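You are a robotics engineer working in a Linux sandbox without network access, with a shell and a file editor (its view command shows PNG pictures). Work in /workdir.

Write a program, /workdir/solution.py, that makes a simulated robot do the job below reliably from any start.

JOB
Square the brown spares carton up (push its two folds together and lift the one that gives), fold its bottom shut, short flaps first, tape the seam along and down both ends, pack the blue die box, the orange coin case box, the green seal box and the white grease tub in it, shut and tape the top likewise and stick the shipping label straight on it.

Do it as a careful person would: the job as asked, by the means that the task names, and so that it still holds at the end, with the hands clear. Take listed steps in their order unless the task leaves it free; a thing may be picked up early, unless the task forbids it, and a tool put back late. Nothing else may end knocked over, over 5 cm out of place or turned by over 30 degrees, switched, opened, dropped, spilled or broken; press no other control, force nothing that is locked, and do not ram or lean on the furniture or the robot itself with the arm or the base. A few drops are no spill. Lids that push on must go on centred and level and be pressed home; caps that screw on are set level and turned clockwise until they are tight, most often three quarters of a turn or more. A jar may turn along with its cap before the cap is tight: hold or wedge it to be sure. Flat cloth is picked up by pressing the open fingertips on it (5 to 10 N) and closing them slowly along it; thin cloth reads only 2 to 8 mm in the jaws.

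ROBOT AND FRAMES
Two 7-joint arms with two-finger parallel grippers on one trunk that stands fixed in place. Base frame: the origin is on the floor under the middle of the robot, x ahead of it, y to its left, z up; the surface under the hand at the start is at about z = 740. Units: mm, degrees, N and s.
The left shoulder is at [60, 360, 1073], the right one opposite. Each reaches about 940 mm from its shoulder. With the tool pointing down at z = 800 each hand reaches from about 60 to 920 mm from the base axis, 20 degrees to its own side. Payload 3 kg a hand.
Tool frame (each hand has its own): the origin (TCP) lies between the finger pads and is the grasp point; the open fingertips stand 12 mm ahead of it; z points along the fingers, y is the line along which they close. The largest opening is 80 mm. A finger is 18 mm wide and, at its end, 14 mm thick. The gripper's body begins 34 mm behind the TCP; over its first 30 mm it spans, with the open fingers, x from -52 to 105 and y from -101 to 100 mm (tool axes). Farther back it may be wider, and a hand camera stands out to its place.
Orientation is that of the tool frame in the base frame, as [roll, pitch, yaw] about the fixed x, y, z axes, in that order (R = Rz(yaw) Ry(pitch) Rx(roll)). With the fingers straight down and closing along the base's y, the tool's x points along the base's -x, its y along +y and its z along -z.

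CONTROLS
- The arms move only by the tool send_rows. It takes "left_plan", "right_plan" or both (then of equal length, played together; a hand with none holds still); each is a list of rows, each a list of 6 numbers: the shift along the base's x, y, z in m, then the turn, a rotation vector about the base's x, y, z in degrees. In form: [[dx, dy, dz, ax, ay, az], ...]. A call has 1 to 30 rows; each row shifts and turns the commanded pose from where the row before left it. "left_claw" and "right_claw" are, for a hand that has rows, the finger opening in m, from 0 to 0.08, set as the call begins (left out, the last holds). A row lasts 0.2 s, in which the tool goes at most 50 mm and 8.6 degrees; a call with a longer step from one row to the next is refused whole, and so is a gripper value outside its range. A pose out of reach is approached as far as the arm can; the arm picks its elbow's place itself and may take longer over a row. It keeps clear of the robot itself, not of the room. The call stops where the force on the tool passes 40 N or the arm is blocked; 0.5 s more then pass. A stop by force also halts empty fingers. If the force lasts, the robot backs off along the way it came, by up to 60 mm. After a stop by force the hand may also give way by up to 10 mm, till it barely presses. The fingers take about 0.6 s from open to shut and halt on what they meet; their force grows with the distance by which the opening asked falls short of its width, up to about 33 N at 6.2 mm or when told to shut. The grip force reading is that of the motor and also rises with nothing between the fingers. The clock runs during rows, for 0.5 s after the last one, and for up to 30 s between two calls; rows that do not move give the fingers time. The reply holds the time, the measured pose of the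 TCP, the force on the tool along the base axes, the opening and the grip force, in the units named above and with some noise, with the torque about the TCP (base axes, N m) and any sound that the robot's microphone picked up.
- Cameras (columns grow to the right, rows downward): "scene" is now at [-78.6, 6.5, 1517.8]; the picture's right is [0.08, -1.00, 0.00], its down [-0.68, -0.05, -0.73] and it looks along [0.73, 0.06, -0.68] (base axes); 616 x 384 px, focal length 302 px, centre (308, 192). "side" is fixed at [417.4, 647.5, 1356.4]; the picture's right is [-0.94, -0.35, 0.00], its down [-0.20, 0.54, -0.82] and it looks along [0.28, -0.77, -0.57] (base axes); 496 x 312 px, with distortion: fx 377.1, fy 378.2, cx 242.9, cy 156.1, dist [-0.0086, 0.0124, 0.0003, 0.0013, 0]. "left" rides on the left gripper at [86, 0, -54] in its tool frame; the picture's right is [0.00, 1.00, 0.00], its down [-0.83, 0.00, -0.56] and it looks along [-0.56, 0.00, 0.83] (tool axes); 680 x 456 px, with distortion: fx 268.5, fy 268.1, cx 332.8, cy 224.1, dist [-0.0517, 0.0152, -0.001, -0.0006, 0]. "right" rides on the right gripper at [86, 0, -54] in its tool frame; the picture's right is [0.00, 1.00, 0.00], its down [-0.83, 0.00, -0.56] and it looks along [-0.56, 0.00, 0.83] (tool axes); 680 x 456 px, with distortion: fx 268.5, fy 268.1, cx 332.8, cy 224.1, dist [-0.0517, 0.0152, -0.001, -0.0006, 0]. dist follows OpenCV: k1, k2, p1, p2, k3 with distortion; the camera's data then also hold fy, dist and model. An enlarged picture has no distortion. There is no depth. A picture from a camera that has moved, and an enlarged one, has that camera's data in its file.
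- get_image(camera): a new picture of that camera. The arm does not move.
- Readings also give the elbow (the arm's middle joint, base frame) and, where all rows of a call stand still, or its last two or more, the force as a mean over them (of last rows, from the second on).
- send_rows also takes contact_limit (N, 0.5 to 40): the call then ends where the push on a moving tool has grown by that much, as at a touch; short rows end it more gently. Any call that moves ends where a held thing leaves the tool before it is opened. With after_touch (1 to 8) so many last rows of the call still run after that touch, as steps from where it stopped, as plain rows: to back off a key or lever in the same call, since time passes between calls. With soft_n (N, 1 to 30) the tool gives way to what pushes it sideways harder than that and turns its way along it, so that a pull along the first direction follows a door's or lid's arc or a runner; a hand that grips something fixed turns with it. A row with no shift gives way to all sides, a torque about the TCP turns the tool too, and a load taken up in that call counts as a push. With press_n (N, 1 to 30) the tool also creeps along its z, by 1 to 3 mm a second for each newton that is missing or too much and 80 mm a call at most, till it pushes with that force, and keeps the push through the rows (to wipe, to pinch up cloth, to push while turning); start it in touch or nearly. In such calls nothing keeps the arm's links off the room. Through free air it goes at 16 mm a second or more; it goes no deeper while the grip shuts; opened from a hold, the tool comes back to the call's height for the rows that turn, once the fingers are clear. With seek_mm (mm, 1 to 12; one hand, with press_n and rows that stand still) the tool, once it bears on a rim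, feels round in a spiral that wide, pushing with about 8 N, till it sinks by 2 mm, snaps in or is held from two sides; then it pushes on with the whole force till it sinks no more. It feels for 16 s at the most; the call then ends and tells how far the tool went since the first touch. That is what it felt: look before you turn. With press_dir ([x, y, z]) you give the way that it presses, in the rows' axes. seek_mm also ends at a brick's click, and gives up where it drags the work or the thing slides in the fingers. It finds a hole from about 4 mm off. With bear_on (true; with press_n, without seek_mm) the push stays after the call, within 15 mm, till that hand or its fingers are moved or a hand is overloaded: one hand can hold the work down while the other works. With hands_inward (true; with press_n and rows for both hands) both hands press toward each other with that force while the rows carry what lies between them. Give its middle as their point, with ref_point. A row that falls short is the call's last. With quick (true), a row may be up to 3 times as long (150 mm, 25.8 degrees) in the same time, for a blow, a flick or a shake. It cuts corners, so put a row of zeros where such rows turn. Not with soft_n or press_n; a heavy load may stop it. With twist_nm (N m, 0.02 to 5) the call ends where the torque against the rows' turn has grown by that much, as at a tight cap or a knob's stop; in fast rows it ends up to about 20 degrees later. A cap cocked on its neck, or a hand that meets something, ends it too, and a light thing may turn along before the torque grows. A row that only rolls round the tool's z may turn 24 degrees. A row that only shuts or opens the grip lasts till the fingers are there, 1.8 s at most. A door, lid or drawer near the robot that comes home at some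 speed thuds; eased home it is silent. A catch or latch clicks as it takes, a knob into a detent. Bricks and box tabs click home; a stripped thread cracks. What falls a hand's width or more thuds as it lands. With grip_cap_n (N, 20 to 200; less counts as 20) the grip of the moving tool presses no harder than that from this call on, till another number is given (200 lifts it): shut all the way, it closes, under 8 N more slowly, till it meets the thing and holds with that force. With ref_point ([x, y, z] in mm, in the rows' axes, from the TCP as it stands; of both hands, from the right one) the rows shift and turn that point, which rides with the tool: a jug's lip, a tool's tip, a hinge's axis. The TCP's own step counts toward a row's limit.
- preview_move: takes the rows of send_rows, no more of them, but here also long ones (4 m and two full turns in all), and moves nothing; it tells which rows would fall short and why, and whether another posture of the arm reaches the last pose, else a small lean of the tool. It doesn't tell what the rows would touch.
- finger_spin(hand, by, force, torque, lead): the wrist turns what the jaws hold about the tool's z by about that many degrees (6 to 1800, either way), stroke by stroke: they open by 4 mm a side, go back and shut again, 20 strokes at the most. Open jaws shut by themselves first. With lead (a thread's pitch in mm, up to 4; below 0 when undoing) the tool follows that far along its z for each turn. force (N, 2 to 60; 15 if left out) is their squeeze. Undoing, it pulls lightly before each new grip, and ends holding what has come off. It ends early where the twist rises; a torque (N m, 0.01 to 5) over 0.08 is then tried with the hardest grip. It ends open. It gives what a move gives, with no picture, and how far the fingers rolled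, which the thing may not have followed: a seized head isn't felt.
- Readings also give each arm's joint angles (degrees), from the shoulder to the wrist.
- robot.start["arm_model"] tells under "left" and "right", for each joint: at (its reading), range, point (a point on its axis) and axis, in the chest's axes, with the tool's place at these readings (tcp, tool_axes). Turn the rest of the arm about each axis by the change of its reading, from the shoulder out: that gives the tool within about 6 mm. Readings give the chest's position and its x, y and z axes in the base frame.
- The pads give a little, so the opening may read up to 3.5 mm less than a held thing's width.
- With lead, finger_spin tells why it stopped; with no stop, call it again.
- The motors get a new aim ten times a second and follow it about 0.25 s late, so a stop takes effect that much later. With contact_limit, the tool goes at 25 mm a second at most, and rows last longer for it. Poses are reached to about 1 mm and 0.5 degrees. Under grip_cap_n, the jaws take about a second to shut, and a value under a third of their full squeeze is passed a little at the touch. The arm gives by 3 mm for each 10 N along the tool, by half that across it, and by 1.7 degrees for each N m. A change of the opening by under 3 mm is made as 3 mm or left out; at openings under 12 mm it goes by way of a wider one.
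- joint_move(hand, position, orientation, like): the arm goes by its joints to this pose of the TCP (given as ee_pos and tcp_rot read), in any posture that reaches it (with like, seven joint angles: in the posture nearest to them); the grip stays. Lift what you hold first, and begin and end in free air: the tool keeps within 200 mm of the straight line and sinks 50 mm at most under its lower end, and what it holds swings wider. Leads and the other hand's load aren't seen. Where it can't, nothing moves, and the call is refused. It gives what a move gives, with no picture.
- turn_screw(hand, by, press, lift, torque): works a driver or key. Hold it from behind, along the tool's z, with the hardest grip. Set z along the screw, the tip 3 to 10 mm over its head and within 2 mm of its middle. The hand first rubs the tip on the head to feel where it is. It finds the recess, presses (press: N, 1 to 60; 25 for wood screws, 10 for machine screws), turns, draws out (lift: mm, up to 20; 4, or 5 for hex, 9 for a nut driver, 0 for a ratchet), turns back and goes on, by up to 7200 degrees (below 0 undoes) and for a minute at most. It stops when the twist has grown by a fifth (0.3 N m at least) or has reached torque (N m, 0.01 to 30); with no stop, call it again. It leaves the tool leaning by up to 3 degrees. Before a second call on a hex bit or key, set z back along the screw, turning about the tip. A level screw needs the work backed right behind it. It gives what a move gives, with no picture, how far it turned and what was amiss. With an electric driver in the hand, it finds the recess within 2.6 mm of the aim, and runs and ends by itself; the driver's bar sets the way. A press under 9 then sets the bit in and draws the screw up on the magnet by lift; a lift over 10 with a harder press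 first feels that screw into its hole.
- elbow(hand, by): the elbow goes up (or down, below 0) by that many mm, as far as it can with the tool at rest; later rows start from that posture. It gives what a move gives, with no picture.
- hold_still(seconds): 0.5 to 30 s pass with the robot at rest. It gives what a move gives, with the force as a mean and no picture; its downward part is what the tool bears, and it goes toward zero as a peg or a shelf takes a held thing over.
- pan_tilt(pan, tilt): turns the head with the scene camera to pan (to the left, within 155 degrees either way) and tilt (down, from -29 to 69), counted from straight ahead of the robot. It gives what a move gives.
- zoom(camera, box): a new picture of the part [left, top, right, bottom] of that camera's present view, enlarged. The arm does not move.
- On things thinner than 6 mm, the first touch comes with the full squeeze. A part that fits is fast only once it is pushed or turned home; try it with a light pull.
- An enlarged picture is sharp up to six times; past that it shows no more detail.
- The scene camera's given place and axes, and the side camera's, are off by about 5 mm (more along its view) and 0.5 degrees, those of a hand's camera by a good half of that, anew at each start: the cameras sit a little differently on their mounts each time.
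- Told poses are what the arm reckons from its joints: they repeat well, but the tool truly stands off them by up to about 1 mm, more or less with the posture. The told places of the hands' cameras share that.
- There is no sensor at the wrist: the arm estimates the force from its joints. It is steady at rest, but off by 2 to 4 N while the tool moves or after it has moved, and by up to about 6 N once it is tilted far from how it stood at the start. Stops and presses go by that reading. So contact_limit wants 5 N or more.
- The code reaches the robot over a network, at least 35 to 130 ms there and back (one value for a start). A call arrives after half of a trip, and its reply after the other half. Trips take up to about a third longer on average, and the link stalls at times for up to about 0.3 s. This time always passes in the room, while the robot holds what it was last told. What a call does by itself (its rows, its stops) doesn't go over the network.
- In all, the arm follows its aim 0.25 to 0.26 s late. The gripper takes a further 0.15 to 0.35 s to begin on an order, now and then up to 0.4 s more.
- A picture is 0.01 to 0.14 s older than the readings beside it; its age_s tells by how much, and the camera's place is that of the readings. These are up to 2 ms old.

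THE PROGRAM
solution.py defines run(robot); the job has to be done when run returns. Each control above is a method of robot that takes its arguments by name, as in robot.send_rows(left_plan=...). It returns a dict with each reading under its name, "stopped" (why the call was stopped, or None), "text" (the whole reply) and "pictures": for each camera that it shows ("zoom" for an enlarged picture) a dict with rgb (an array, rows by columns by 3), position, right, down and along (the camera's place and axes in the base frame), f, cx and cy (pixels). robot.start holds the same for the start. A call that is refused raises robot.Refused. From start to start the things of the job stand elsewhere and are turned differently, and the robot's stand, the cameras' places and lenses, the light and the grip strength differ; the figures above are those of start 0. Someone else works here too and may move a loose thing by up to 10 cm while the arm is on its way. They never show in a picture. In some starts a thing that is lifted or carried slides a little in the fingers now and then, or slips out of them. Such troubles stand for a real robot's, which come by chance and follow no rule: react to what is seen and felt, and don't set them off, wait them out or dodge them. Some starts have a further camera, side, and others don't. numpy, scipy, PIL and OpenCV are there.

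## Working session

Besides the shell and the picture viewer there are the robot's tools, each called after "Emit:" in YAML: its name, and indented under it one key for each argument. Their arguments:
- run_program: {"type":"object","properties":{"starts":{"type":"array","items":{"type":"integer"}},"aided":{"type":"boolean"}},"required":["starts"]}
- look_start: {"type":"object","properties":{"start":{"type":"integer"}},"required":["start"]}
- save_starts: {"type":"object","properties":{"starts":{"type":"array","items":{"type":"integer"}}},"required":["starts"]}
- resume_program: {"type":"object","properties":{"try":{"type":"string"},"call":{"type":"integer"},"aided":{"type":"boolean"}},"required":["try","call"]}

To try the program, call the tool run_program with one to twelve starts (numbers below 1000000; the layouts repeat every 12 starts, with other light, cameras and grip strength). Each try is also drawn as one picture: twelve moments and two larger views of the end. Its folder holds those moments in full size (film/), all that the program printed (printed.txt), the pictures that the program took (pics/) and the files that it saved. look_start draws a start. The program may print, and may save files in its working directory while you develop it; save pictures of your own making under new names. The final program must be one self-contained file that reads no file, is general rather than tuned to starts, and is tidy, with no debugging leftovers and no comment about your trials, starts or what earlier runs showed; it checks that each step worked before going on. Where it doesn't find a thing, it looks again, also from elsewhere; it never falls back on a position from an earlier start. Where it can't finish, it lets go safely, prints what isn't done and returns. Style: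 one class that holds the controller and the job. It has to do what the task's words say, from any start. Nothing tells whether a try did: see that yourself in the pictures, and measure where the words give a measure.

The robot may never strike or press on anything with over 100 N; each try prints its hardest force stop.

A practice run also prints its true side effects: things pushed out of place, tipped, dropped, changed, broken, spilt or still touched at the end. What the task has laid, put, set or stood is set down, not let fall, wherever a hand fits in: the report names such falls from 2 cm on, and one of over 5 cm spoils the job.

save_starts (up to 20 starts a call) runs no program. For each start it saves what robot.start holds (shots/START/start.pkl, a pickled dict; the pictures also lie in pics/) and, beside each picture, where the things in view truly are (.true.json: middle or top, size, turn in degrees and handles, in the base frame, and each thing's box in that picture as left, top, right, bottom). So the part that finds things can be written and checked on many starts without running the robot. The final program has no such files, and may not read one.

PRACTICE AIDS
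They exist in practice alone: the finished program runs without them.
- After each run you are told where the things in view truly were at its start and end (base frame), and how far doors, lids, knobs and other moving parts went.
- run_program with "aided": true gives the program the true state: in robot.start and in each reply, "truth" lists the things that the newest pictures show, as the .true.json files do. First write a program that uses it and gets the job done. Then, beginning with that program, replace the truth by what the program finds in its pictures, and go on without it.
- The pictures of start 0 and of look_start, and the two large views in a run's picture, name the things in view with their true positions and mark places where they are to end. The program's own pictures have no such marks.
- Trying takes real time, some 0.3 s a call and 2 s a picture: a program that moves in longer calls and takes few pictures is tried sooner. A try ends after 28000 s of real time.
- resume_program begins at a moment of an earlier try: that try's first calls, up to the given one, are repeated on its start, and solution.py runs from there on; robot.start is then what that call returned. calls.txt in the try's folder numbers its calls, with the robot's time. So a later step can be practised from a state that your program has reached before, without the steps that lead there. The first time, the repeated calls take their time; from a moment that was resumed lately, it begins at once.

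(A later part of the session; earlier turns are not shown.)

```bash
cd /workdir; dev/sm 072; ls; ls v2 dev; wc -l v2/*.py
```

```text
25: 4:#123OOR 5:c+100/100 9:c+99/100 L u 0 v 34 angle 0.0  DONE 863
26: 5:c+100/100 9:c+100/100 L u 0 v 35 angle 0.5  DONE 796
31: 5:c+98/100 9:c+100/100 FAIL@10 RuntimeError: the label is not on the carton
36: 5:#127SLIP FAIL@5 RuntimeError: cannot find the tape gun
37: 4:#118OOR 5:c+100/100 9:c+100/100 FAIL@10 RuntimeError: cannot find the label
38: 5:gung0.64 5:c+100/100 9:gung0.64 9:c+97/100 L u 2 v 34 angle -0.1  DONE 798
39: 5:gung0.68 5:#128SLIP 5:gun>30 5:gung0.62 5:#138SLIP 5:gun>117 5:gun>154 5:c+100/100 in carton blue None (a FAIL@7 RuntimeError: cannot find the die box
40: 5:c+100/100 9:c+100/100 L u -2 v 34 angle 0.5  DONE 1002
41: 5:c+100/100 9:c+100/100 L u 1 v 35 angle 0.2  DONE 797
42: 1:red>56 1:red>39 5:#202SLIP 5:c+100/100 9:c+100/100 L u 2 v 35 angle 0.4  DONE 919
43: 1:blue>91 5:c+99/100 7:#201SLIP in carton blue None (ax2 FAIL@7 RuntimeError: cannot find the die box
44: 5:c+100/100 7:green>159 9:F22@hold_beside_ 9:c+100/100 FAIL@10 RuntimeError: cannot find the label
dev
pics
runs
shots
solution.py
start0
v2
dev:
base.py
base0.py
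col.py
col2.py
droop.py
droop2.py
dry.py
e1.py
e2.py
e3.py
ed.py
far.py
fing.py
flap.py
flip.py
gun.py
guns.py
k0.py
k1.py
k2.py
k3.py
k4.py
k5.py
kin.py
lay.py
lg
mk
mont.py
off.py
pr
sm
sq.py
st.py
t1.py
t10.py
t11.py
t12.py
t2.py
t3.py
t4.py
t5.py
t6.py
t7.py
t8.py
t9.py
tabs.py
top.py
turn.py
yaw.py
zm
zr

v2:
a_head.py
a_shapes.py
b_ctrl.py
c_eyes.py
d_carton.py
e_tape.py
f_goods.py
g_label.py
go
mk
rect.py
truth.py
x1.py
x10.py
x11.py
x12.py
x13.py
x2.py
x3.py
x4.py
x5.py
x6.py
x7.py
x8.py
x9.py
xx.py
    93 v2/a_head.py
   172 v2/a_shapes.py
   166 v2/b_ctrl.py
   198 v2/c_eyes.py
   219 v2/d_carton.py
   228 v2/e_tape.py
   338 v2/f_goods.py
   212 v2/g_label.py
    13 v2/rect.py
    98 v2/truth.py
    10 v2/x1.py
    13 v2/x10.py
    25 v2/x11.py
    18 v2/x12.py
     8 v2/x13.py
    31 v2/x2.py
    19 v2/x3.py
    31 v2/x4.py
    10 v2/x5.py
    12 v2/x6.py
    19 v2/x7.py
     3 v2/x8.py
    19 v2/x9.py
     2 v2/xx.py
  1957 total
```

```bash
cd /workdir; cat v2/f_goods.py
```

```text
    # ------------------------------------------------------------------ goods

    def goods_in(self, views, colour, within):
        """One of the goods on the table: its point, yaw and size, or None. From two views it may lie on any side."""
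        length, width, height = GOODS[colour]
        if colour == 'red':
            sizes = [GOODS[colour]] * 3
            fits = [self.search(views, colour, [colour], LID, [0], 500, within)]
            if len(views) > 1 and fits[0][0] < 0.8:
                fits = [(0,)] + [self.search(views, colour, [colour, 'white'], tub, range(-180, 180, 20), 100, within, 16)
                                 for tub in TUBS]
        else:
            sizes = [(length, width, height), (length, height, width), (width, height, length)]
            fits = [self.search(views, colour, [colour, 'white'], box(size), range(-90, 90, 20), 300, within, 18)
                    for size in sizes[:1 if len(views) == 1 else 3]]
        index = np.argmax([grade + 0.02 * (index == 0) for index, (grade, *_) in enumerate(fits)])
        grade, *place = fits[index]
        self.last = [f[0] for f in fits]
        if grade > (0.72 if len(views) == 1 else 0.5):
            return SimpleNamespace(point=at_height(place, TABLE), yaw=place[2], size=sizes[index], flat=index == 0,
                                   round=colour == 'red')
        return None

    def see_goods(self, colour, spots=None, hand='left'):
        """Finds one of the goods, near where it was last if it has been seen before."""
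        last, views = self.goods.get(colour), []

        def within(point):
            near = np.linalg.norm((point - last.point)[:2]) < 130 * (len(views) + 0.2) if last else point[1] < 420
            return self.on_table(point) and near and point[1] > -300

        def finder(view):
            views.insert(0, view)
            upright = self.goods_in([view], colour, within) if last is None or last.flat else None
            return upright or (self.goods_in(views[:2], colour, within) if len(views) > 1 else None)

        if spots is None:
            above = vec(min(last.point[0] - 30, 690), last.point[1], TABLE + 230)
            spots = [None, above + vec(0, 60 * HANDS[hand], 0), above + vec(-40, -60 * HANDS[hand], 20), above + vec(-60, 90, 80)]
        self.goods[colour] = self.find(NAMES[colour], hand, spots, finder)
        return self.goods[colour]

    def obstacles(self, but=None):
        """The feeder, the leaflet, the carton and the other goods, as blocks on the table."""
        fold, way = self.label
        things = [SimpleNamespace(point=at_height(fold + 34 * way, TABLE), yaw=bearing(way), size=(146, 122, 76)),
                  SimpleNamespace(point=vec(self.edge + 520, -180, TABLE), yaw=0, size=(200, 600, 270))]
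        if self.carton_block:
            offset, size = self.carton_block
            things.append(SimpleNamespace(point=self.mid + offset * self.along, yaw=self.yaw, size=size))
        return things + [thing for colour, thing in self.goods.items() if colour != but]

    def has_room(self, colour, point, camera, tilt, opening=80, roll=0):
        points = np.vstack([HAND, fingers(opening)]) @ tilted(camera, tilt, roll).T + point
        return not hits(points, self.obstacles(colour), 4) and points[:, 2].min() > TABLE + 1

    def make_way(self, hand):
        """Draws the other hand aside, unless it is there already."""
        other, = set(HANDS) - {hand}
        if HANDS[other] * self.aim[other][0][1] < 380:
            self.rise(other, TABLE + 200)
            self.swing(other, vec(600, 460 * HANDS[other], TABLE + 300), 180)

    def hover(self, hand, colour, plan):
        """Goes above the pose that plan makes of one of the goods, till a new look leaves that pose unchanged."""
        pose = plan(self.goods[colour])
        for _ in range(4):
            if pose is None:
                break
            old_pose, old = pose, self.goods[colour]
            self.make_way(hand)
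            self.rise(hand, TABLE + 150)
            self.swing(hand, at_height(pose.point, max(pose.point[2] + 85, TABLE + 150)), pose.camera, pose.tilt, pose.roll, claw=80)
            self.go(hand, (pose.point + 85 * Z, None), rest=1)
            new = self.see_goods(colour, hand=hand)
            turned = 0 if new.round else wrap(new.yaw - old.yaw, 180)
            if np.linalg.norm(new.point - old.point) < 4 and abs(turned) < 4 and new.size == old.size:
                pose.point, pose.camera = pose.point + new.point - old.point, pose.camera + turned
            else:
                pose = plan(new)
            if pose and np.linalg.norm(pose.point - old_pose.point) < 25 and abs(pose.camera - old_pose.camera) < 25:
                self.swing(hand, pose.point + 85 * Z, pose.camera, pose.tilt, pose.roll)
                return pose
        return None

    def pick(self, hand, colour, plan):
        """Takes one of the goods by the grasp that plan makes of it, and returns that grasp.

        Returns None, with the hand empty and raised, if there is no grasp or it has failed.
        """
        grasp = self.hover(hand, colour, plan)
        if grasp is None:
            return None
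        self.go(hand, (grasp.point + 42 * Z, None, 20), claw=grasp.opening)
        self.go(hand, (grasp.point, None, 5), contact_limit=12, rest=1)
        slack = 14 if self.goods[colour].round else 5
        if np.linalg.norm(self.pose(hand)[0] - grasp.point) < 6 and abs(self.grip(hand, 0, grip_cap_n=200) - grasp.width) < slack:
            self.load, self.dropped = (hand, colour), False
            return grasp
        self.grip(hand, 80)
        self.rise(hand, TABLE + 150)
        self.see_goods(colour, hand=hand)
        return None

    def rise(self, hand, z):
        point = self.aim[hand][0]
        return point[2] >= z or self.go(hand, (point + min(20, z - point[2]) * Z, None, 10), (at_height(point, z), None))

    def lower(self, hand, point):
        """Lowers what the hand holds till it rests; returns False if it has met something well above point."""
        for limit in (7, 11):
            slow = at_height(point, min(point[2] + 16, self.aim[hand][0][2]))
            self.go(hand, (slow, None, 5), (point - 4 * Z, None, 3), contact_limit=limit, rest=1)
            if self.dropped or self.pose(hand)[0][2] < point[2] + 12:
                return True
        return False

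    def release(self, hand):
        self.grip(hand, min(80, max(self.opening(hand) + 15, 52)))
        self.load = None

    def lost(self, hand, colour):
        """Whether what the hand held has slipped out; if so, it is taken to lie below the hand."""
        if self.opening(hand) > 20 and not self.dropped:
            return False
        self.load, self.dropped = None, False
        self.goods[colour].point, self.goods[colour].flat = at_height(self.pose(hand)[0], TABLE), False
        self.grip(hand, 80)
        return True

    def wish(self, hand, colour):
        """Where the left hand parks one of the goods, and where the right hand passes it on."""
        return vec(self.edge + 85, PARKING[colour] if hand == 'left' else 90, TABLE)

    def free_places(self, colour, wish):
        """Places on the bare table with room for one of the goods, nearest to wish first."""
        bare = evidence(self.overview, 'table')
        others = self.obstacles(colour)
        places = block(self.edge + vec(85, 60, 120, 150, 175), np.arange(60, 620, 10), (TABLE,))
        for place in sorted(places, key=lambda p: np.linalg.norm((p - wish) * (1.5, 1, 0))):
            area = cloud((-42, 42), (-38, 38), (1, 1)) + place
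            clutter = place[1] > 380 and np.mean(sample(self.overview, bare, area) < 0) > 0.3
            if (wish[1] < PARKING_FROM or place[1] >= PARKING_FROM) and not clutter and not hits(area, others, 0):
                yield place

    def parking_grasp(self, hand, colour, thing, wish):
        """The easiest way for a hand to take one of the goods and to put it near wish, lying and turned for packing."""
        length, width, height = thing.size
        tip_over = 60 * (height > LYING)
        square = WORK_YAW - 90 if not PACKING[colour][0] else WORK_YAW
        if thing.round:
            grips = [(0, camera, width, 0) for camera in range(-60, 405, 15)]
        else:
            grips = [(abs(skew) + 25 * (side % 2), thing.yaw + 90 * side + skew, thing.size[1 - side % 2], square + 90 * side)
                     for side in range(-3, 7) for skew in (0, -18, 18) if side % 2 == 0 or length < 72 and not skew]
        options = [(cost + 1.2 * tilt + 0.15 * abs(camera - 190), camera, tilt, across, ending)
                   for cost, camera, across, ending in grips for tilt in (0, 15, 30, 45) if tilt - tip_over > -35]
        places = None
        for _, camera, tilt, across, ending in sorted(options):
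            point = thing.point + max(height - 16, 17.5 + 3 * (tilt > 0)) * Z
            opening = min(80, across + 28)
            if not (self.reaches(hand, point, camera, tilt) and self.has_room(colour, point, camera, tilt, opening)):
                continue
            places = places or list(itertools.islice(self.free_places(colour, wish), 60))[::4]
            endings = [camera, 180, 90, 0, 360] if thing.round else sorted(ending + 180 * np.arange(-4, 4), key=lambda e: abs(e - camera))
            for place, end in itertools.product(places, endings):
                goal, lean = at_height(place, point[2] - tip_over / 4), tilt - tip_over
                if self.reaches(hand, goal, end, lean) and self.has_room(colour, goal, end, lean, min(80, across + 14)):
                    return SimpleNamespace(point=point, camera=camera, tilt=tilt, roll=0, width=across, opening=opening,
                                           goal=goal, end=end, lean=lean)
        return None

    def sliding_touch(self, hand, colour, thing):
        """A way to slide one of the goods under the shut fingertips to where it can be gripped."""
        length, width, height = thing.size
        others = self.obstacles(colour)
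        outline = drum(0, 0, 24, (1,)) if thing.round else cloud((-length / 2, length / 2), (-width / 2, width / 2), (1, 1))
        outline = outline @ turn(Z, thing.yaw).T + thing.point
        postures = sorted(itertools.product(range(-45, 405, 15), (0, 15, -15, 30, -28, 45, 58), (0, -15, 15, -28, 28)),
                          key=lambda p: 0.15 * abs(p[0] - 190) + abs(p[1]) + abs(p[2]))
        directions = 180, 155, 205, 168, 192, 130, 230, 105, 255, 270, 90
        for (near_end, stretch), distance, direction in itertools.product(((False, 708), (True, 717)), (70, 100, 45, 150), directions):
            offset = distance * heading(direction)
            moved = SimpleNamespace(**{**vars(thing), 'point': thing.point + offset})
            if (moved.point[0] < self.edge + 50 or any(hits(outline + offset * share, others, -2) for share in (0.4, 0.7))
                    or hits(outline + offset, others, 3)
                    or not any(self.parking_grasp(other, colour, moved, self.wish(other, colour)) for other in HANDS)):
                continue
            spot = -5 * heading(direction)
            if near_end:
                inset = np.multiply(thing.size, 0.5) - 11
                spot = turn(Z, thing.yaw) @ (inset * heading(direction - thing.yaw))
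            for camera, tilt, roll in postures:
                tips = block((-9, 9), (-14, 14), (12,)) @ tilted(camera, tilt, roll).T
                lowest = tips[tips[:, 2] < tips[:, 2].min() + 0.1].mean(axis=0)
                point = thing.point + spot + (height - 3) * Z - lowest
                if all(self.reaches(hand, p, camera, tilt, roll, stretch) and self.has_room(colour, p, camera, tilt, 0, roll)
                       for p in (point, point + offset / 2, point + offset)):
                    return SimpleNamespace(point=point, camera=camera, tilt=tilt, roll=roll, offset=offset)
        return None

    def slide_goods(self, hand, colour):
        """Draws one of the goods out of a tight spot; returns False if this hand has no way to."""
        if self.sliding_touch(hand, colour, self.goods[colour]) is None:
            return False
        touch = self.hover(hand, colour, lambda thing: self.sliding_touch(hand, colour, thing))
        if touch:
            self.go(hand, (touch.point + 40 * Z, None, 20), (touch.point + 10 * Z, None, 10), claw=0)
            if self.go(hand, (touch.point, None, 2), (touch.point + touch.offset, None, 6), rest=1):
                self.goods[colour].point = self.goods[colour].point + touch.offset
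            self.rise(hand, TABLE + 150)
            self.grip(hand, 80)
            self.see_goods(colour, hand=hand)
        return True

    def carry_height(self, colour, grasp):
        """The least lift at which the hand and its load pass over everything on the way."""
        load = cloud((-45, 45), (-45, 45), (0, 0))
        for lift in (30, 58, 95):
            for share in np.linspace(0, 1, 14):
                point = grasp.point + (grasp.goal - grasp.point) * share + lift * Z
                camera = grasp.camera + (grasp.end - grasp.camera) * share
                points = np.vstack([HAND @ tilted(camera, grasp.tilt).T + point, load + at_height(point, TABLE + lift - 8)])
                if hits(points, self.obstacles(colour), 6):
                    break
            else:
                break
        return lift

    def shift_goods(self, hand, colour, wish):
        """Stands one of the goods near wish; returns False if this hand has no way to take it."""
        def plan(thing):
            return self.parking_grasp(hand, colour, thing, wish)

        if plan(self.goods[colour]) is None:
            return False
        grasp = self.pick(hand, colour, plan)
        if grasp:
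            lift = self.carry_height(colour, grasp) * Z
            if self.rise(hand, (grasp.point + lift)[2]) or not self.dropped:
                self.swing(hand, at_height(grasp.goal, grasp.point[2]) + lift, grasp.end, grasp.lean, step=35)
            if not self.lost(hand, colour):
                self.lower(hand, grasp.goal)
                self.release(hand)
                self.goods[colour].point = at_height(grasp.goal, TABLE)
            self.go(hand, (self.aim[hand][0] + 30 * Z, None, 15), (at_height(self.aim[hand][0], TABLE + 150), None), rest=2)
            self.see_goods(colour, hand=hand)
        return True

    def clear_goods(self):
        """Stands the goods in a row on the left, out of the way of the hands that work on the carton."""
        def carry(hand, colour):
            return self.shift_goods(hand, colour, self.wish(hand, colour))

        for _ in range(18):
            waiting = sorted((colour for colour, thing in self.goods.items() if thing.point[1] < PARKING_FROM - 15),
                             key=lambda colour: -self.goods[colour].point[1])
            if not waiting:
                return
            for means, hand in itertools.product((carry, self.slide_goods), HANDS):
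                if any(means(hand, colour) for colour in waiting if hand == 'left' or self.goods[colour].point[1] < 60):
                    break
            else:
                raise RuntimeError('neither hand can take the ' + NAMES[waiting[0]])
        raise RuntimeError('the goods cannot be moved aside')

    def packing_grasp(self, colour, thing):
        """The grasp that packing needs, with the camera on the right, or None if the thing does not allow it."""
        long_side, tilt, _, off, depth, _ = PACKING[colour]
        ideal = 270 + WORK_YAW
        camera = ideal if thing.round else ideal + wrap(thing.yaw + 90 * long_side - ideal, 180)
        point = thing.point + (thing.size[2] - depth) * Z + off * heading(camera)
        ready = thing.size[2] < LYING and (thing.point - self.mid) @ self.across > 300
        if ready and self.reaches('left', point, camera, tilt) and self.has_room(colour, point, camera, tilt):
            return SimpleNamespace(point=point, camera=camera, tilt=tilt, roll=0, width=thing.size[0 if long_side else 1], opening=80)

    def in_carton(self, view, colour):
        """Where one of the goods lies in the carton (along the seam, to the left of it), or None."""
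        base = self.packed_height.get(PACKING[colour][5], 0)
        z = FLOOR + base + GOODS[colour][2]
        for point in blobs(view, evidence(view, colour), z, 250):
            u, v = (point - self.mid) @ self.along, (point - self.mid) @ self.across
            if abs(u) < LENGTH / 2 - 10 and abs(v) < WIDTH / 2:
                return u, v
        return None

    def pack_one(self, colour):
        """Lays one of the goods in its place in the carton; returns whether it is in there.

        If its way down is blocked, it is put back on the table once, for another look at the carton. The tub shows
        no colour when it lies upside down, so it counts as packed once it has been let go inside.
        """
        _, tilt, slot, off, depth, below = PACKING[colour]
        if self.packing_grasp(colour, self.goods[colour]) is None:
            self.need(self.shift_goods('left', colour, vec(self.edge + 85, 400, TABLE)), 'cannot take the ' + NAMES[colour])
            return False
        grasp = self.pick('left', colour, lambda thing: self.packing_grasp(colour, thing))
        if grasp is None:
            return False
        height = self.goods[colour].size[2]
        goal = at_height(self.mid + (slot - off) * self.across, FLOOR + self.packed_height.get(below, 0) + height - depth)
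        level, rotation = RIM_UPRIGHT + FLAP + 30, tilted(270 + self.yaw, tilt)
        way = [(grasp.point + 65 * Z, self.aim['left'][1]), (at_height(self.mid + 230 * self.across, level), rotation),
               (at_height(goal, level), rotation)]
        self.go('left', (grasp.point + 20 * Z, None, 10), *way, step=35, rest=1)
        laid = not self.lost('left', colour)
        if laid:
            self.go('left', (at_height(goal, level - 35), None, 15))
            if not self.lower('left', goal) and colour not in self.blocked:
                self.blocked.add(colour)
                self.go('left', (*way[2], 12), *way[1::-1], step=35, rest=1)
                laid = False
                if not self.lost('left', colour):
                    self.lower('left', grasp.point)
            self.release('left')
            self.go('left', (at_height(self.aim['left'][0], level - 40), None, 12))
        self.go('left', (at_height(self.aim['left'][0], level + 40), None))
        self.go('left', (at_height(self.mid + 25 * self.across, level + 40), rotation), claw=80, rest=2)
        place = self.in_carton(self.look('left'), colour)
        self.shift('left', 330 * self.across)
        if place is None and not (laid and colour == 'red'):
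            self.see_goods(colour)
            return False
        self.packed_height[colour] = height if place and np.hypot(place[0], place[1] - slot) < 35 else 0
        del self.goods[colour]
        return True

    def pack(self):
        """Packs the goods one by one, and measures the carton anew whenever one has not gone straight in."""
        for colour in PACKING:
            for _ in range(8):
                if self.pack_one(colour):
                    break
                self.see_standing(RIM_UPRIGHT, 0, min(self.flaps))
            else:
                raise RuntimeError(f'the {NAMES[colour]} does not get into the carton')
        self.see_standing(RIM_UPRIGHT, 0, min(self.flaps))
```

```bash
cd /workdir; cat v2/g_label.py; cat dev/lg; cat dev/sm
```

```text
    # ------------------------------------------------------------------ label

    def push_aside(self):
        """Slides the shut carton to the right, to give the hand room in front of the feeder."""
        rotation = frame(-sin(40) * self.across - cos(40) * Z, self.across)
        target = vec(self.edge + WORK_INSET + 5, WORK_Y - 110, TABLE)
        start = at_height(self.mid + self.across * (WIDTH / 2 + 32), TABLE + 60)
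        finish = at_height(target + self.across * (WIDTH / 2 + 17), start[2])
        self.go('left', (start + 130 * Z, rotation), (start, None, 25), (start - 15 * self.across, None, 5),
                (finish, None, 14), (finish + 30 * self.across + 20 * Z, None, 20),
                (finish + 60 * self.across + 150 * Z, None), claw=80)
        self.mid = target

    @staticmethod
    def label_pose(fold, way, tilt, skew):
        """The hand's pose when the label's stiff end rises by tilt from the line at fold, and lies askew in the hand."""
        slope = way * cos(tilt) - Z * sin(tilt)
        side = np.cross(Z, way)
        rotation = frame(slope * cos(skew) + side * sin(skew), side)
        return fold - slope * 29, rotation

    def see_label(self):
        above = vec(min(self.label[0][0] - 60, 720), self.label[0][1], TABLE + 260)
        self.label = self.find('label', 'left', [above, above + vec(-50, 70, 50), above + vec(-20, -70, 50)], self.label_in)
        fold, way = self.label
        return fold, way, max(0.0, bearing(fold - SHOULDERS['left']) + 30 - bearing(way))

    def draw_label(self, top):
        """Draws the label from its feeder by the free end, and returns its skew in the hand."""
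        fold, way, skew = self.see_label()
        point, rotation = self.label_pose(fold - 100 * way, way, 32, skew)
        carton = SimpleNamespace(point=self.mid, yaw=self.yaw, size=(LENGTH + 8, WIDTH + 8, top - TABLE))
        if any(hits(HAND @ rotation.T + point + ahead * way, [carton], 22) for ahead in (0, 50, 100)):
            self.home('right')
            self.push_aside()
            self.see_standing(RIM_UPRIGHT, 90, 90)
            fold, way, skew = self.see_label()
        self.home('right')

        def pose(back, above):
            return self.label_pose(fold - back * way + above * Z, way, 32, skew)

        self.go('left', pose(40, 90), pose(35, 0), (*pose(0, 0), 6), claw=60)
        self.grip('left', 0, grip_cap_n=200)
        self.go('left', pose(15, 5), pose(70, 25), (*pose(100, top + 110 - fold[2]), 25), step=6)
        return skew

    def lay_label(self, top, skew):
        """Lays the label beside the tape, along the seam, far end first, and draws the fingers off it."""
        u = self.along
        place = at_height(self.mid + LABEL_ASIDE * self.across - LABEL_FOLD * u, top)
        path = [self.label_pose(place + ahead * u + above * Z, u, tilt, skew) for ahead, above, tilt in
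                ((29, 100, 35), (29, 64, 35), (27, 56, 35), (17, 45, 38), (8, 30, 44), (2, 14, 50), (0, 3, 53))]
        self.go('left', path[0], step=25, rest=3)
        self.go('left', *path[1:], step=3, spin=3, rest=4)
        self.grip('left', 14)
        self.go('left', (path[-1][0] - 40 * u, None), (path[-1][0] - 70 * u + 50 * Z, None, 12), step=3)

    def regrip_label(self, view):
        """If the label has stuck to a finger of the open hand, lets it hang straight and shuts the hand on it."""
        point, rotation = view.hand
        shown = sample(view, filled(evidence(view, 'white')), cloud((-15, 25), (-38, -38), (45, 80)) @ rotation.T + point)
        if np.mean(shown > 0) < 0.5:
            return False
        self.home('right')
        self.go('left', (self.aim['left'][0] + 60 * Z, None), rest=50)
        self.grip('left', 0)
        return True

    def label_on_carton(self, views, top):
        """The label's middle and its angle to the seam, if it lies on the carton."""
        grade, x, y, yaw = self.search(views, 'white', ['white'], label(top), range(-90, 90, 15), 2500,
                                       lambda point: np.linalg.norm((point - self.mid)[:2]) < 110)
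        return (vec(x, y, top), wrap(yaw - self.yaw, 180)) if grade > 0.7 else None

    def press_label(self, middle, angle):
        """Dabs the label down with both fingertips, from one end to the other."""
        path = []
        for ahead in (45, 15, -15, -45):
            point = middle + ahead * heading(self.yaw + angle) + 10 * Z
            path += [(point + 9 * Z, None, 12), (point, None, 3), (point, None), (point + 9 * Z, None, 6)]
        self.go('left', (self.aim['left'][0] + 200 * self.across + 60 * Z, None))
        self.go('right', (path[0][0] + 50 * Z, tilted(180 + self.yaw + angle, 0)), *path, (path[-1][0] + 60 * Z, None), claw=36)

    def stick_label(self):
        top, in_hand = RIM_UPRIGHT + BOARD, False
        for _ in range(4):
            self.lay_label(top, 0 if in_hand else self.draw_label(top))
            views = self.watch(top + 40)
            found = self.label_on_carton(views, top)
            if found:
                self.press_label(*found)
                self.need(abs(found[1]) < 10, f'the label is {found[1]:.0f} degrees askew')
                return
            in_hand = self.regrip_label(views[0])
        raise RuntimeError('the label is not on the carton')

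    # ------------------------------------------------------------------ the job

    def square_up(self):
        """Brings the flat carton to the work place, opens it and stands it up with its bottom flaps on top."""
        for _ in range(6):
            above = vec(min(self.mid[0] - 40, 700), self.mid[1] - 60, TABLE + 290)
            self.see_flat([above, above + vec(-50, -90, 40), above + vec(-50, 90, 40)])
            if np.linalg.norm(self.mid - vec(self.edge + WORK_INSET, WORK_Y - 10, TABLE)) > 22 or abs(self.yaw + 90) > 7:
                self.drag_flat()
                continue
            self.open_flat()
            lean = self.see_carton(self.watch(TABLE + 200), tube, (0,), (8,))
            if lean is not None and abs(lean[0]) < 20:
                break
        else:
            raise RuntimeError('the carton does not open')
        self.carton_block = None

    def stand_carton(self):
        self.stand_up()
        self.see_standing(RIM_INVERTED)
        self.centre_carton(RIM_INVERTED)

    def centre_carton(self, rim):
        """Brings the open carton to the work place."""
        for _ in range(4):
            self.swing_round()
            self.see_standing(rim)
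            if np.linalg.norm(self.mid - vec(self.edge + WORK_INSET, WORK_Y, TABLE)) < 25 and abs(self.yaw - WORK_YAW) < 8:
                return
        raise RuntimeError('the carton does not come to the work place')

    def shut(self, rim):
        """Folds the upper flaps, short ones first, and leaves the left hand holding them down."""
        for _ in range(3):
            before = self.mid
            self.fold_short_flaps(rim)
            self.see_standing(rim, 90, min(self.flaps))
            if np.linalg.norm(self.mid - before) < 20 and self.fold_long_flaps(rim):
                return
            self.see_standing(rim, 90, 0)
        raise RuntimeError('the flaps do not fold')

    def pass_gun(self, top):
        """Takes the gun, rolls it over the seam and lays it back; after a mishap, it begins again."""
        for _ in range(5):
            self.take_gun()
            try:
                if self.seam_held:
                    self.lay_tape(top)
                break
            except RuntimeError:
                self.draw_back('right')
            if self.holds_gun():
                self.put_gun_back()
        else:
            raise RuntimeError('the tape gun does not get over the seam')
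        self.put_gun_back()

    def tape(self, rim):
        """Tapes the seam that the left hand holds down, till the tape has been heard to run and is seen."""
        self.taped = set()
        for _ in range(4):
            if not self.seam_held:
                self.see_standing(rim, 90, 60)
                self.need(self.fold_long_flaps(rim), 'the long flaps jam')
            self.pass_gun(rim + BOARD)
            if len(self.taped) == 4:
                self.see_standing(rim, 90, 90)
                if self.tape_seen(rim + BOARD):
                    return
        raise RuntimeError('the tape does not go on')

    def set_upright(self):
        self.turn_over()
        self.see_standing(RIM_UPRIGHT)
        self.spread_long_flaps()
        self.see_standing(RIM_UPRIGHT, 0, -60)

    def steps(self):
        return [('look round', self.survey),
                ('move the goods aside', self.clear_goods),
                ('square the carton up', self.square_up),
                ('stand the carton up', self.stand_carton),
                ('fold the bottom shut', lambda: self.shut(RIM_INVERTED)),
                ('tape the bottom', lambda: self.tape(RIM_INVERTED)),
                ('turn the carton upright', self.set_upright),
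                ('pack the goods', self.pack),
                ('fold the top shut', lambda: self.shut(RIM_UPRIGHT)),
                ('tape the top', lambda: self.tape(RIM_UPRIGHT)),
                ('stick the label on', self.stick_label)]

    def let_go(self):
        """Sets down what a hand still holds."""
        hand, thing = self.load or (None, None)
        if thing == 'gun':
            self.put_gun_back()
        elif thing:
            self.go(hand, (at_height(self.aim[hand][0], TABLE + 16), None, 5), contact_limit=7)
            self.grip(hand, 80)

    def work(self):
        steps = self.steps()
        try:
            while steps:
                steps[0][1]()
                steps.pop(0)
        except (RuntimeError, self.robot.Refused) as error:
            print(f'Stopped because {error}. Not done: ' + '; '.join(name for name, _ in steps))
        try:
            self.let_go()
            self.home(*HANDS)
        except (RuntimeError, self.robot.Refused) as error:
            print(f'The hands are not clear because {error}.')
#!/bin/bash
# lg run_start from_step [all]
F=$(ls -d /workdir/runs/$1*)/log.txt
if [ -n "$3" ]; then sed -n "/^== $2 /,\$p" $F; else sed -n "/^== $2 /,\$p" $F | grep -v '^#'; fi | grep -v '^ *File\|^ *[~^]\+$\|^    [a-z(]\|^$' | sed 's/out of reach, approached as far as the arm can/OOR/; s/; the commanded pose.*//' | cut -c1-170
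#!/usr/bin/env python3
# summary of a batch
import sys,glob,re,numpy as np
for d in sorted(glob.glob(f'/workdir/runs/{sys.argv[1]}_start*'),key=lambda d:int(d.split('start')[1])):
    L=open(d+'/log.txt').read().split('\n'); o=[]; last={}; step=0; grades=[]
    for l in L:
        n=lambda s:[float(x) for x in re.findall(r'-?\d+\.?\d*',s)]
        if l.startswith('== done'): o.append('DONE %.0f'%n(l)[0])
        elif l.startswith('== '): step=int(l.split()[1])
        elif l.startswith('  see ') or l.startswith('  gun ') or l.startswith('  flat ') or l.startswith('  carton ') or l.startswith('  label ['):
            k=l.split()[1] if l.startswith('  see') else l.split()[0]; p=np.array(n(l)[:2])
            if k in last and np.linalg.norm(p-last[k])>18: o.append(f'{step}:{k}>{np.linalg.norm(p-last[k]):.0f}')
            last[k]=p
            g=re.search(r' g ?(\d\.\d+)|grade (\d\.\d+)',l)
            if g and float(g[1] or g[2])<(.75 if k=='gun' else .85): o.append(f'{step}:{k}g{g[1] or g[2]}')
            if 'tilt' in l and k!='carton': o.append(f'{step}:{k}-'+l[l.index('tilt'):])
        elif l.startswith('#'):
            w=l.split()[2]
            if w in('lower','slide_goods') and step==1: last={k:v for k,v in last.items() if k!=cur}
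            if w=='drag_flat': last.pop('flat',0)
            if w in('swing_round','carry_betwee','push_aside'): last.pop('carton',0)
            f=[abs(x) for m in re.findall(r'F\[([^\]]*)\]',l) for x in n(m)]
            if f and max(f)>19: o.append(f'{step}:F{max(f):.0f}@{w}')
        elif l.startswith('  listen') and ' 0 ' in l: o.append(f'{step}:'+l[9:])
        elif l.startswith('  cover'): o.append(f'{step}:c'+('+' if 'True' in l else '-')+'/'.join('%.0f'%x for x in n(l)[:2]))
        elif l.startswith('   !!'): o.append(f"{step}:#{l.split()[1]}"+('OOR' if 'out of reach' in l else 'SLIP' if 'left the tool' in l else l[12:90]))
        elif l.startswith('  label on'): o.append(l[2:].split('(')[0].replace('label on: ','L '))
        elif re.match(r'\w*(Error|Refused)',l) or 'Refused' in l: o.append(f'FAIL@{step} '+l[:110])
        elif l.startswith('  in carton') and 'None (' in l: o.append(l[2:24])
        if l.startswith('  see '): cur=l.split()[1]
    c=[]
    for x in o:
        y=re.sub(r'#\d+','',x)
        if c and c[-1][0]==y: c[-1][2]+=1
        else: c.append([y,x,1])
    print(d.split('start')[1]+':',' '.join(x+(f'x{k}' if k>1 else '') for _,x,k in c)[:600])
```

```bash
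cd /workdir; dev/lg 072_start39 7 all | tail -42; echo; dev/lg 072_start43 7 all | tail -50
```

```text
== 7 pack the goods @204 443s
#205 445s swing r[ 600 -460 1040] w80 
#206 449s swing l[607 398 891] w80 
#207 450s hover l[607 398 862] w80 
  see blue [607.2 403.4] -14  g 0.97 err [0.2 4.4] -0 
#209 451s swing l[608 403 862] w80 
#210 452s pick l[608 403 819] w80 
#211 455s pick l[608 403 777] w80 
#212 457s pick l[608 403 776] w70 
#213 462s pack_one l[ 639 -146  949] w70 
#214 463s pack_one l[ 639 -147  913] w70 
#216 470s lower l[ 640 -147  785] w70 
#217 472s release l[ 640 -146  785] w80 
#218 474s pack_one l[ 640 -146  908] w80 
#219 475s pack_one l[ 640 -146  988] w80 
#220 477s pack_one l[654 -76 988] w80 
  in carton blue None (array([ -0.3, -48.7]), [743.0, 789.0], 4, -1)
#222 480s pack_one l[725 245 988] w80 
#224 484s swing l[577 464 970] w80 
#226 486s swing l[537 344 990] F[4 2 1] w80 
#228 488s swing l[ 517  494 1050] w80 
'); step()
RuntimeError: cannot find the die box

== 7 pack the goods @192 429s
#193 432s swing r[ 601 -461 1040] w80 
#194 435s swing l[668 399 890] w80 
#195 436s hover l[669 399 861] w80 
  see blue [671.2 401.8] -14  g 0.97 err [2.2 2.8] 0 
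#197 437s swing l[671 401 861] w80 
#198 438s pick l[671 401 818] w80 
#199 441s pick l[671 401 776] w80 
#200 443s pick l[671 401 776] w70 
   !! 201 ['stopped in row 5 (left hand): the held thing left the tool
#201 444s pack_one l[671 397 842] w0 
#202 446s lost l[671 397 842] w79 
#203 448s pack_one l[671 397 988] w79 
#204 451s pack_one l[655 -81 988] w79 
  in carton blue None (array([-98.6, 494.7]), [740.0, 780.0], 0, 0)
#206 453s pack_one l[733 239 988] w79 
#208 456s swing l[640 458 970] w79 
  see blue [671.3 399.3] -13  g 0.94 0.74 0.65 err [0.3 1.3] 1 
#210 460s home l[ 630   79 1003] w79 r[ 630 -291 1003] w80 
  carton [ 650.2 -106.1] -13.5 [-71.3 -81.2  -1.8] grade 0.97 err u -1.9 v 2.1 yaw 0.5
   carton [633.0, -183.0, 792.0] yaw 166.0 tilt 90 212 | bbf=90 fbf=90 lbf=90? rbf=90? btf=-73 ftf=-74 lw=88 rw=88
#213 462s swing r[ 600 -460 1040] w80 
#214 466s swing l[671 400 890] w79 
#215 467s hover l[670 400 861] w79 
  see blue [672.7 401. ] -13  g 0.96 err [1.7 3. ] 1 
#217 468s swing l[672 402 861] w79 
#218 469s pick l[672 402 818] w79 
#219 472s pick l[672 401 776] w79 
#220 474s pick l[672 401 776] w70 
#221 479s pack_one l[ 639 -149  948] F[ 2  0 -4] w70 
#222 480s pack_one l[ 640 -149  913] F[ 2 -1 -4] w70 
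#224 487s lower l[ 640 -149  782] w70 
#225 489s release l[ 639 -149  782] w80 
#226 492s pack_one l[ 640 -149  908] w80 
#227 493s pack_one l[ 640 -149  988] w80 
#228 494s pack_one l[656 -81 988] w80 
  in carton blue None (array([ -0.3, -47.3]), [743.0, 787.0], 3, -1)
#230 497s pack_one l[732 239 987] w80 
#232 501s swing l[643 461 969] w80 
#234 503s swing l[603 341 989] w80 
#236 505s swing l[ 582  491 1050] w80 
'); step()
RuntimeError: cannot find the die box
```

```bash
cd /workdir; cat v2/a_head.py; cat v2/b_ctrl.py
```

```text
"""Squares a flat carton, shuts and tapes its bottom, packs it, shuts and tapes its top and labels it.

Lengths are in mm and angles in degrees, in the robot's base frame. A pose is (point, rotation matrix).
"""
import itertools
from types import SimpleNamespace

import cv2
import numpy as np
from scipy.ndimage import map_coordinates
from scipy.optimize import minimize
from scipy.spatial.transform import Rotation

X, Y, Z = np.eye(3)
HANDS = {'left': 1, 'right': -1}
SHOULDERS = {hand: np.array([60.0, 360.0 * side, 1073.0]) for hand, side in HANDS.items()}
POSTURE = [5, -12, -3, 132, 0, 61, 0]
DOWN = np.diag([-1.0, 1.0, -1.0])
TABLE = 740.0

LENGTH, WIDTH, HEIGHT, FLAP, BOARD = 220.0, 150.0, 101.0, 75.0, 3.4
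RIM_INVERTED, RIM_UPRIGHT, FLOOR = TABLE + 177.0, TABLE + 103.0, TABLE + 3.4
WORK_INSET, WORK_Y, WORK_YAW = 98.0, -110.0, -14.0

GUN_HANDLE, GUN_HEIGHT, HANDLE_WIDTH = 118.0, TABLE + 29, 22.0
ROLLER, ROLLER_RADIUS = np.array([-177.0, -33.0, 0.0]), 12.0
TAB = 50.0
LABEL_LENGTH, LABEL_WIDTH, LABEL_HEIGHT, LABEL_FOLD, LABEL_ASIDE = 114.0, 76.0, TABLE + 75, 19.0, 35.0

GOODS = {'blue': (70.0, 50.0, 40.0), 'orange': (65.0, 50.0, 35.0), 'green': (75.0, 45.0, 25.0), 'red': (48.0, 48.0, 38.0)}
NAMES = {'blue': 'die box', 'orange': 'coin case box', 'green': 'seal box', 'red': 'grease tub'}
LYING = 52.0
PARKING, PARKING_FROM = {'green': 560, 'red': 480, 'blue': 400, 'orange': 320}, 320
# In packing order: jaws on the long side, the hand's tilt, the place to the left of the seam, how far from the
# middle and how far below the top it is gripped, and what it lies on. All stay clear of the short flaps' sweep.
PACKING = {'blue': (True, 25, -45, 0, 4, None), 'orange': (False, 18, 22, 20, 2, None),
           'green': (False, 15, 26, 24, 8, 'orange'), 'red': (False, 15, -44, 0, 20, 'blue')}


def vec(*values):
    return np.array(values, float)


def unit(v):
    return v / np.linalg.norm(v)


def sin(angle):
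    return np.sin(np.radians(angle))


def cos(angle):
    return np.cos(np.radians(angle))


def heading(angle):
    return vec(cos(angle), sin(angle), 0)


def bearing(v):
    return np.degrees(np.arctan2(v[1], v[0]))


def wrap(angle, period=360):
    return (angle + period / 2) % period - period / 2


def at_height(point, z):
    return vec(point[0], point[1], z)


def turn(axis, angle):
    return Rotation.from_rotvec(unit(axis) * angle, degrees=True).as_matrix()


def turn_vector(matrix):
    return Rotation.from_matrix(matrix).as_rotvec(degrees=True)


def frame(z, x):
    """The tool's rotation with its fingers along z and its camera towards x."""
    z = unit(z)
    x = unit(x - z * (x @ z))
    return np.column_stack([x, np.cross(z, x), z])


def tilted(camera, tilt, roll=0):
    """Fingers down, tilted towards the camera's side, which faces the heading camera, and rolled sideways."""
    return frame(heading(camera) * sin(tilt) - Z * cos(tilt), heading(camera)) @ turn(X, roll)


def span(first, last, step):
    return np.linspace(first, last, int(np.ceil(abs(last - first) / step)) + 1)


class CartonJob:
    """The controller of both arms, the eyes and the steps of the job."""

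    def __init__(self, robot):
        self.robot = robot
        self.state = robot.start
        self.aim = {hand: self.pose(hand) for hand in HANDS}
        self.heard, self.taped, self.seam_held = '', set(), False
        self.edge = None
        self.mid, self.yaw, self.flaps, self.views = None, None, [], []
        self.gun_near, self.gun_place = vec(760, -560, GUN_HEIGHT), None
        self.gun_shift, self.gun_droop, self.gun_flipped = np.zeros(3), 0.0, False
        self.goods, self.label, self.overview = {}, None, None
        self.carton_block, self.packed_height, self.blocked = None, {}, set()
        self.load, self.dropped = None, False
        self.mount = dict.fromkeys(HANDS, np.zeros(3))
        self.table_tone = dict.fromkeys(HANDS, vec(0, -0.14, 4.45))

    # ------------------------------------------------------------------ control

    def call(self, name, **arguments):
        reply = getattr(self.robot, name)(**arguments)
        if 'left_ee_pos' in reply:
            self.state = reply
        self.heard += ' '.join(line for line in reply['text'].split('\n') if line.startswith('heard'))
        self.dropped = self.dropped or 'held thing left' in reply['text']
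        return reply

    def pose(self, hand):
        rotation = Rotation.from_euler('xyz', self.state[hand + '_tcp_rot'], degrees=True)
        return vec(*self.state[hand + '_ee_pos']), rotation.as_matrix()

    def force(self, hand):
        return vec(*self.state[hand + '_ft_force'])

    def opening(self, hand):
        return self.state[hand + '_grip_width']

    def move(self, paths, step=45, spin=8, claws=None, rest=0, **options):
        """Takes each hand through its waypoints (point, rotation[, mm a row]); None keeps a value.

        Returns False if the motion ended early; a stop leaves both hands commanded to where they are.
        """
        rows = {hand: [] for hand in paths}
        poses = {hand: [self.aim[hand]] for hand in paths}
        for index in range(max(map(len, paths.values()))):
            legs, count = {}, 1
            for hand, path in paths.items():
                point, rotation, *pace = path[min(index, len(path) - 1)]
                p, r = poses[hand][-1]
                shift = np.zeros(3) if point is None else point - p
                twist = np.zeros(3) if rotation is None else turn_vector(rotation @ r.T)
                legs[hand] = shift, twist
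                need = max(np.linalg.norm(shift) / (pace[0] if pace else step), np.linalg.norm(twist) / spin)
                count = max(count, int(np.ceil(need - 1e-6)))
            for hand, (shift, twist) in legs.items():
                delta = Rotation.from_rotvec(twist / count, degrees=True).as_matrix()
                for _ in range(count):
                    p, r = poses[hand][-1]
                    poses[hand].append((p + shift / count, delta @ r))
                    rows[hand].append([*map(float, shift / count / 1000), *map(float, twist / count)])
        for hand in paths:
            rows[hand] += [[0.0] * 6] * rest
            poses[hand] += poses[hand][-1:] * rest
        total = len(rows[hand])
        size = int(np.ceil(total / np.ceil(total / 30)))
        idle = {hand: self.pose(hand) for hand in HANDS if hand not in paths}
        jaws = {hand + '_claw': float(width) / 1000 for hand, width in (claws or {}).items()}
        for first in range(0, total, size):
            plans = {hand + '_plan': rows[hand][first:first + size] for hand in paths}
            reply = self.call('send_rows', **plans, **jaws, **options)
            jaws = {}
            if reply['stopped'] or 'out of reach' in reply['text']:
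                self.settle(*paths)
                self.aim.update(idle if reply['stopped'] else {})
                return False
            for hand in paths:
                self.aim[hand] = poses[hand][min(first + size, total)]
        return True

    def settle(self, *hands):
        """Takes the measured poses for the commanded ones."""
        for hand in hands:
            self.aim[hand] = self.pose(hand)

    def go(self, hand, *path, claw=None, **options):
        return self.move({hand: list(path)}, claws=None if claw is None else {hand: claw}, **options)

    def shift(self, hand, offset, **options):
        return self.go(hand, (self.aim[hand][0] + offset, None), **options)

    def grip(self, hand, width, **options):
        self.go(hand, (None, None), claw=width, rest=3, **options)
        return self.opening(hand)

    def draw_back(self, hand):
        """Takes a hand that has met something away from the carton and up."""
        outward = unit(at_height(self.pose(hand)[0] - self.mid, 0))
        self.shift(hand, 15 * (outward + Z), step=5)
        self.shift(hand, 100 * Z, step=20)

    def need(self, condition, complaint):
        if not condition:
            raise RuntimeError(complaint)

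    def camera_heading(self, hand):
        """Where the camera's side faces, counted on past a full turn as the last joint is."""
        point, rotation = self.aim[hand]
        rough = 180 + bearing(point - SHOULDERS[hand]) + HANDS[hand] * self.state[hand + '_joint angles'][6]
        return rough + wrap(bearing(rotation[:, 0]) - rough)

    def swing(self, hand, point, camera, tilt=0, roll=0, **options):
        """Takes a hand that points roughly down to point, turning it the way round that its wrist allows."""
        start, rotation = self.aim[hand]
        first = vec(self.camera_heading(hand), *np.degrees([np.arcsin(rotation[2, 0]), np.arctan2(-rotation[2, 1], -rotation[2, 2])]))
        change = vec(camera, tilt, roll) - first
        path = []
        for share in np.linspace(0, 1, 2 + int(abs(change[0]) / 24))[1:]:
            angles, place = first + change * share, start + (point - start) * share
            while share < 1 and self.stretch(hand, place, *angles) > 708:
                place = place + 6 * unit(SHOULDERS[hand] - place) * (1, 1, 0)
            path.append((place, tilted(*angles)))
        return self.go(hand, *path, rest=2, **options)

    @staticmethod
    def stretch(hand, point, camera, tilt, roll=0):
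        """The distance from the shoulder to the wrist in this pose."""
        axis = tilted(camera, tilt, roll)[:, 2]
        flange = point - 207 * axis - SHOULDERS[hand]
        return np.linalg.norm(flange - 88 * unit(flange - axis * (flange @ axis)))

    def reaches(self, hand, point, camera, tilt, roll=0, stretch=708):
        """Whether the arm can hold this pose, with its last joint and its stretch within their limits."""
        flange = point - 207 * tilted(camera, tilt, roll)[:, 2] - SHOULDERS[hand]
        last_joint = HANDS[hand] * (camera - 180 - bearing(flange))
        return -195 < last_joint < 114 and self.stretch(hand, point, camera, tilt, roll) < stretch

    def home(self, *hands, claw=None, then=None):
        """Raises the hands and draws them aside, fingers down and elbows up; then takes them to these points."""
        places = {hand: vec(520, WORK_Y + 380 * HANDS[hand], TABLE + 340) for hand in hands}
        claws = None if claw is None else dict.fromkeys(hands, claw)
        self.seam_held = self.seam_held and 'left' not in hands
        upright = all(np.abs(turn_vector(self.aim[hand][1] @ DOWN.T)).max() < 30 for hand in hands)
        paths = {hand: [(at_height(self.aim[hand][0], max(self.aim[hand][0][2], TABLE + 300)), None)] for hand in hands}
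        if not (upright and then):
            self.move({hand: paths[hand] + [(places[hand], DOWN)] for hand in hands}, claws=claws)
            for hand in hands:
                joints = self.state[hand + '_joint angles']
                if np.abs(np.subtract(joints, POSTURE)).max() > 60:
                    self.call('joint_move', hand=hand, position=list(places[hand]), orientation=[180, 0, 180], like=POSTURE)
            self.settle(*hands)
            paths = {hand: [] for hand in hands}
        if then:
            self.move({hand: paths[hand] + [(at_height(then[hand], max(then[hand][2], TABLE + 300)), DOWN), (then[hand], None)]
                       for hand in hands}, claws=claws, rest=2)

    @property
    def along(self):
        return heading(self.yaw)

    @property
    def across(self):
        return heading(self.yaw + 90)
```

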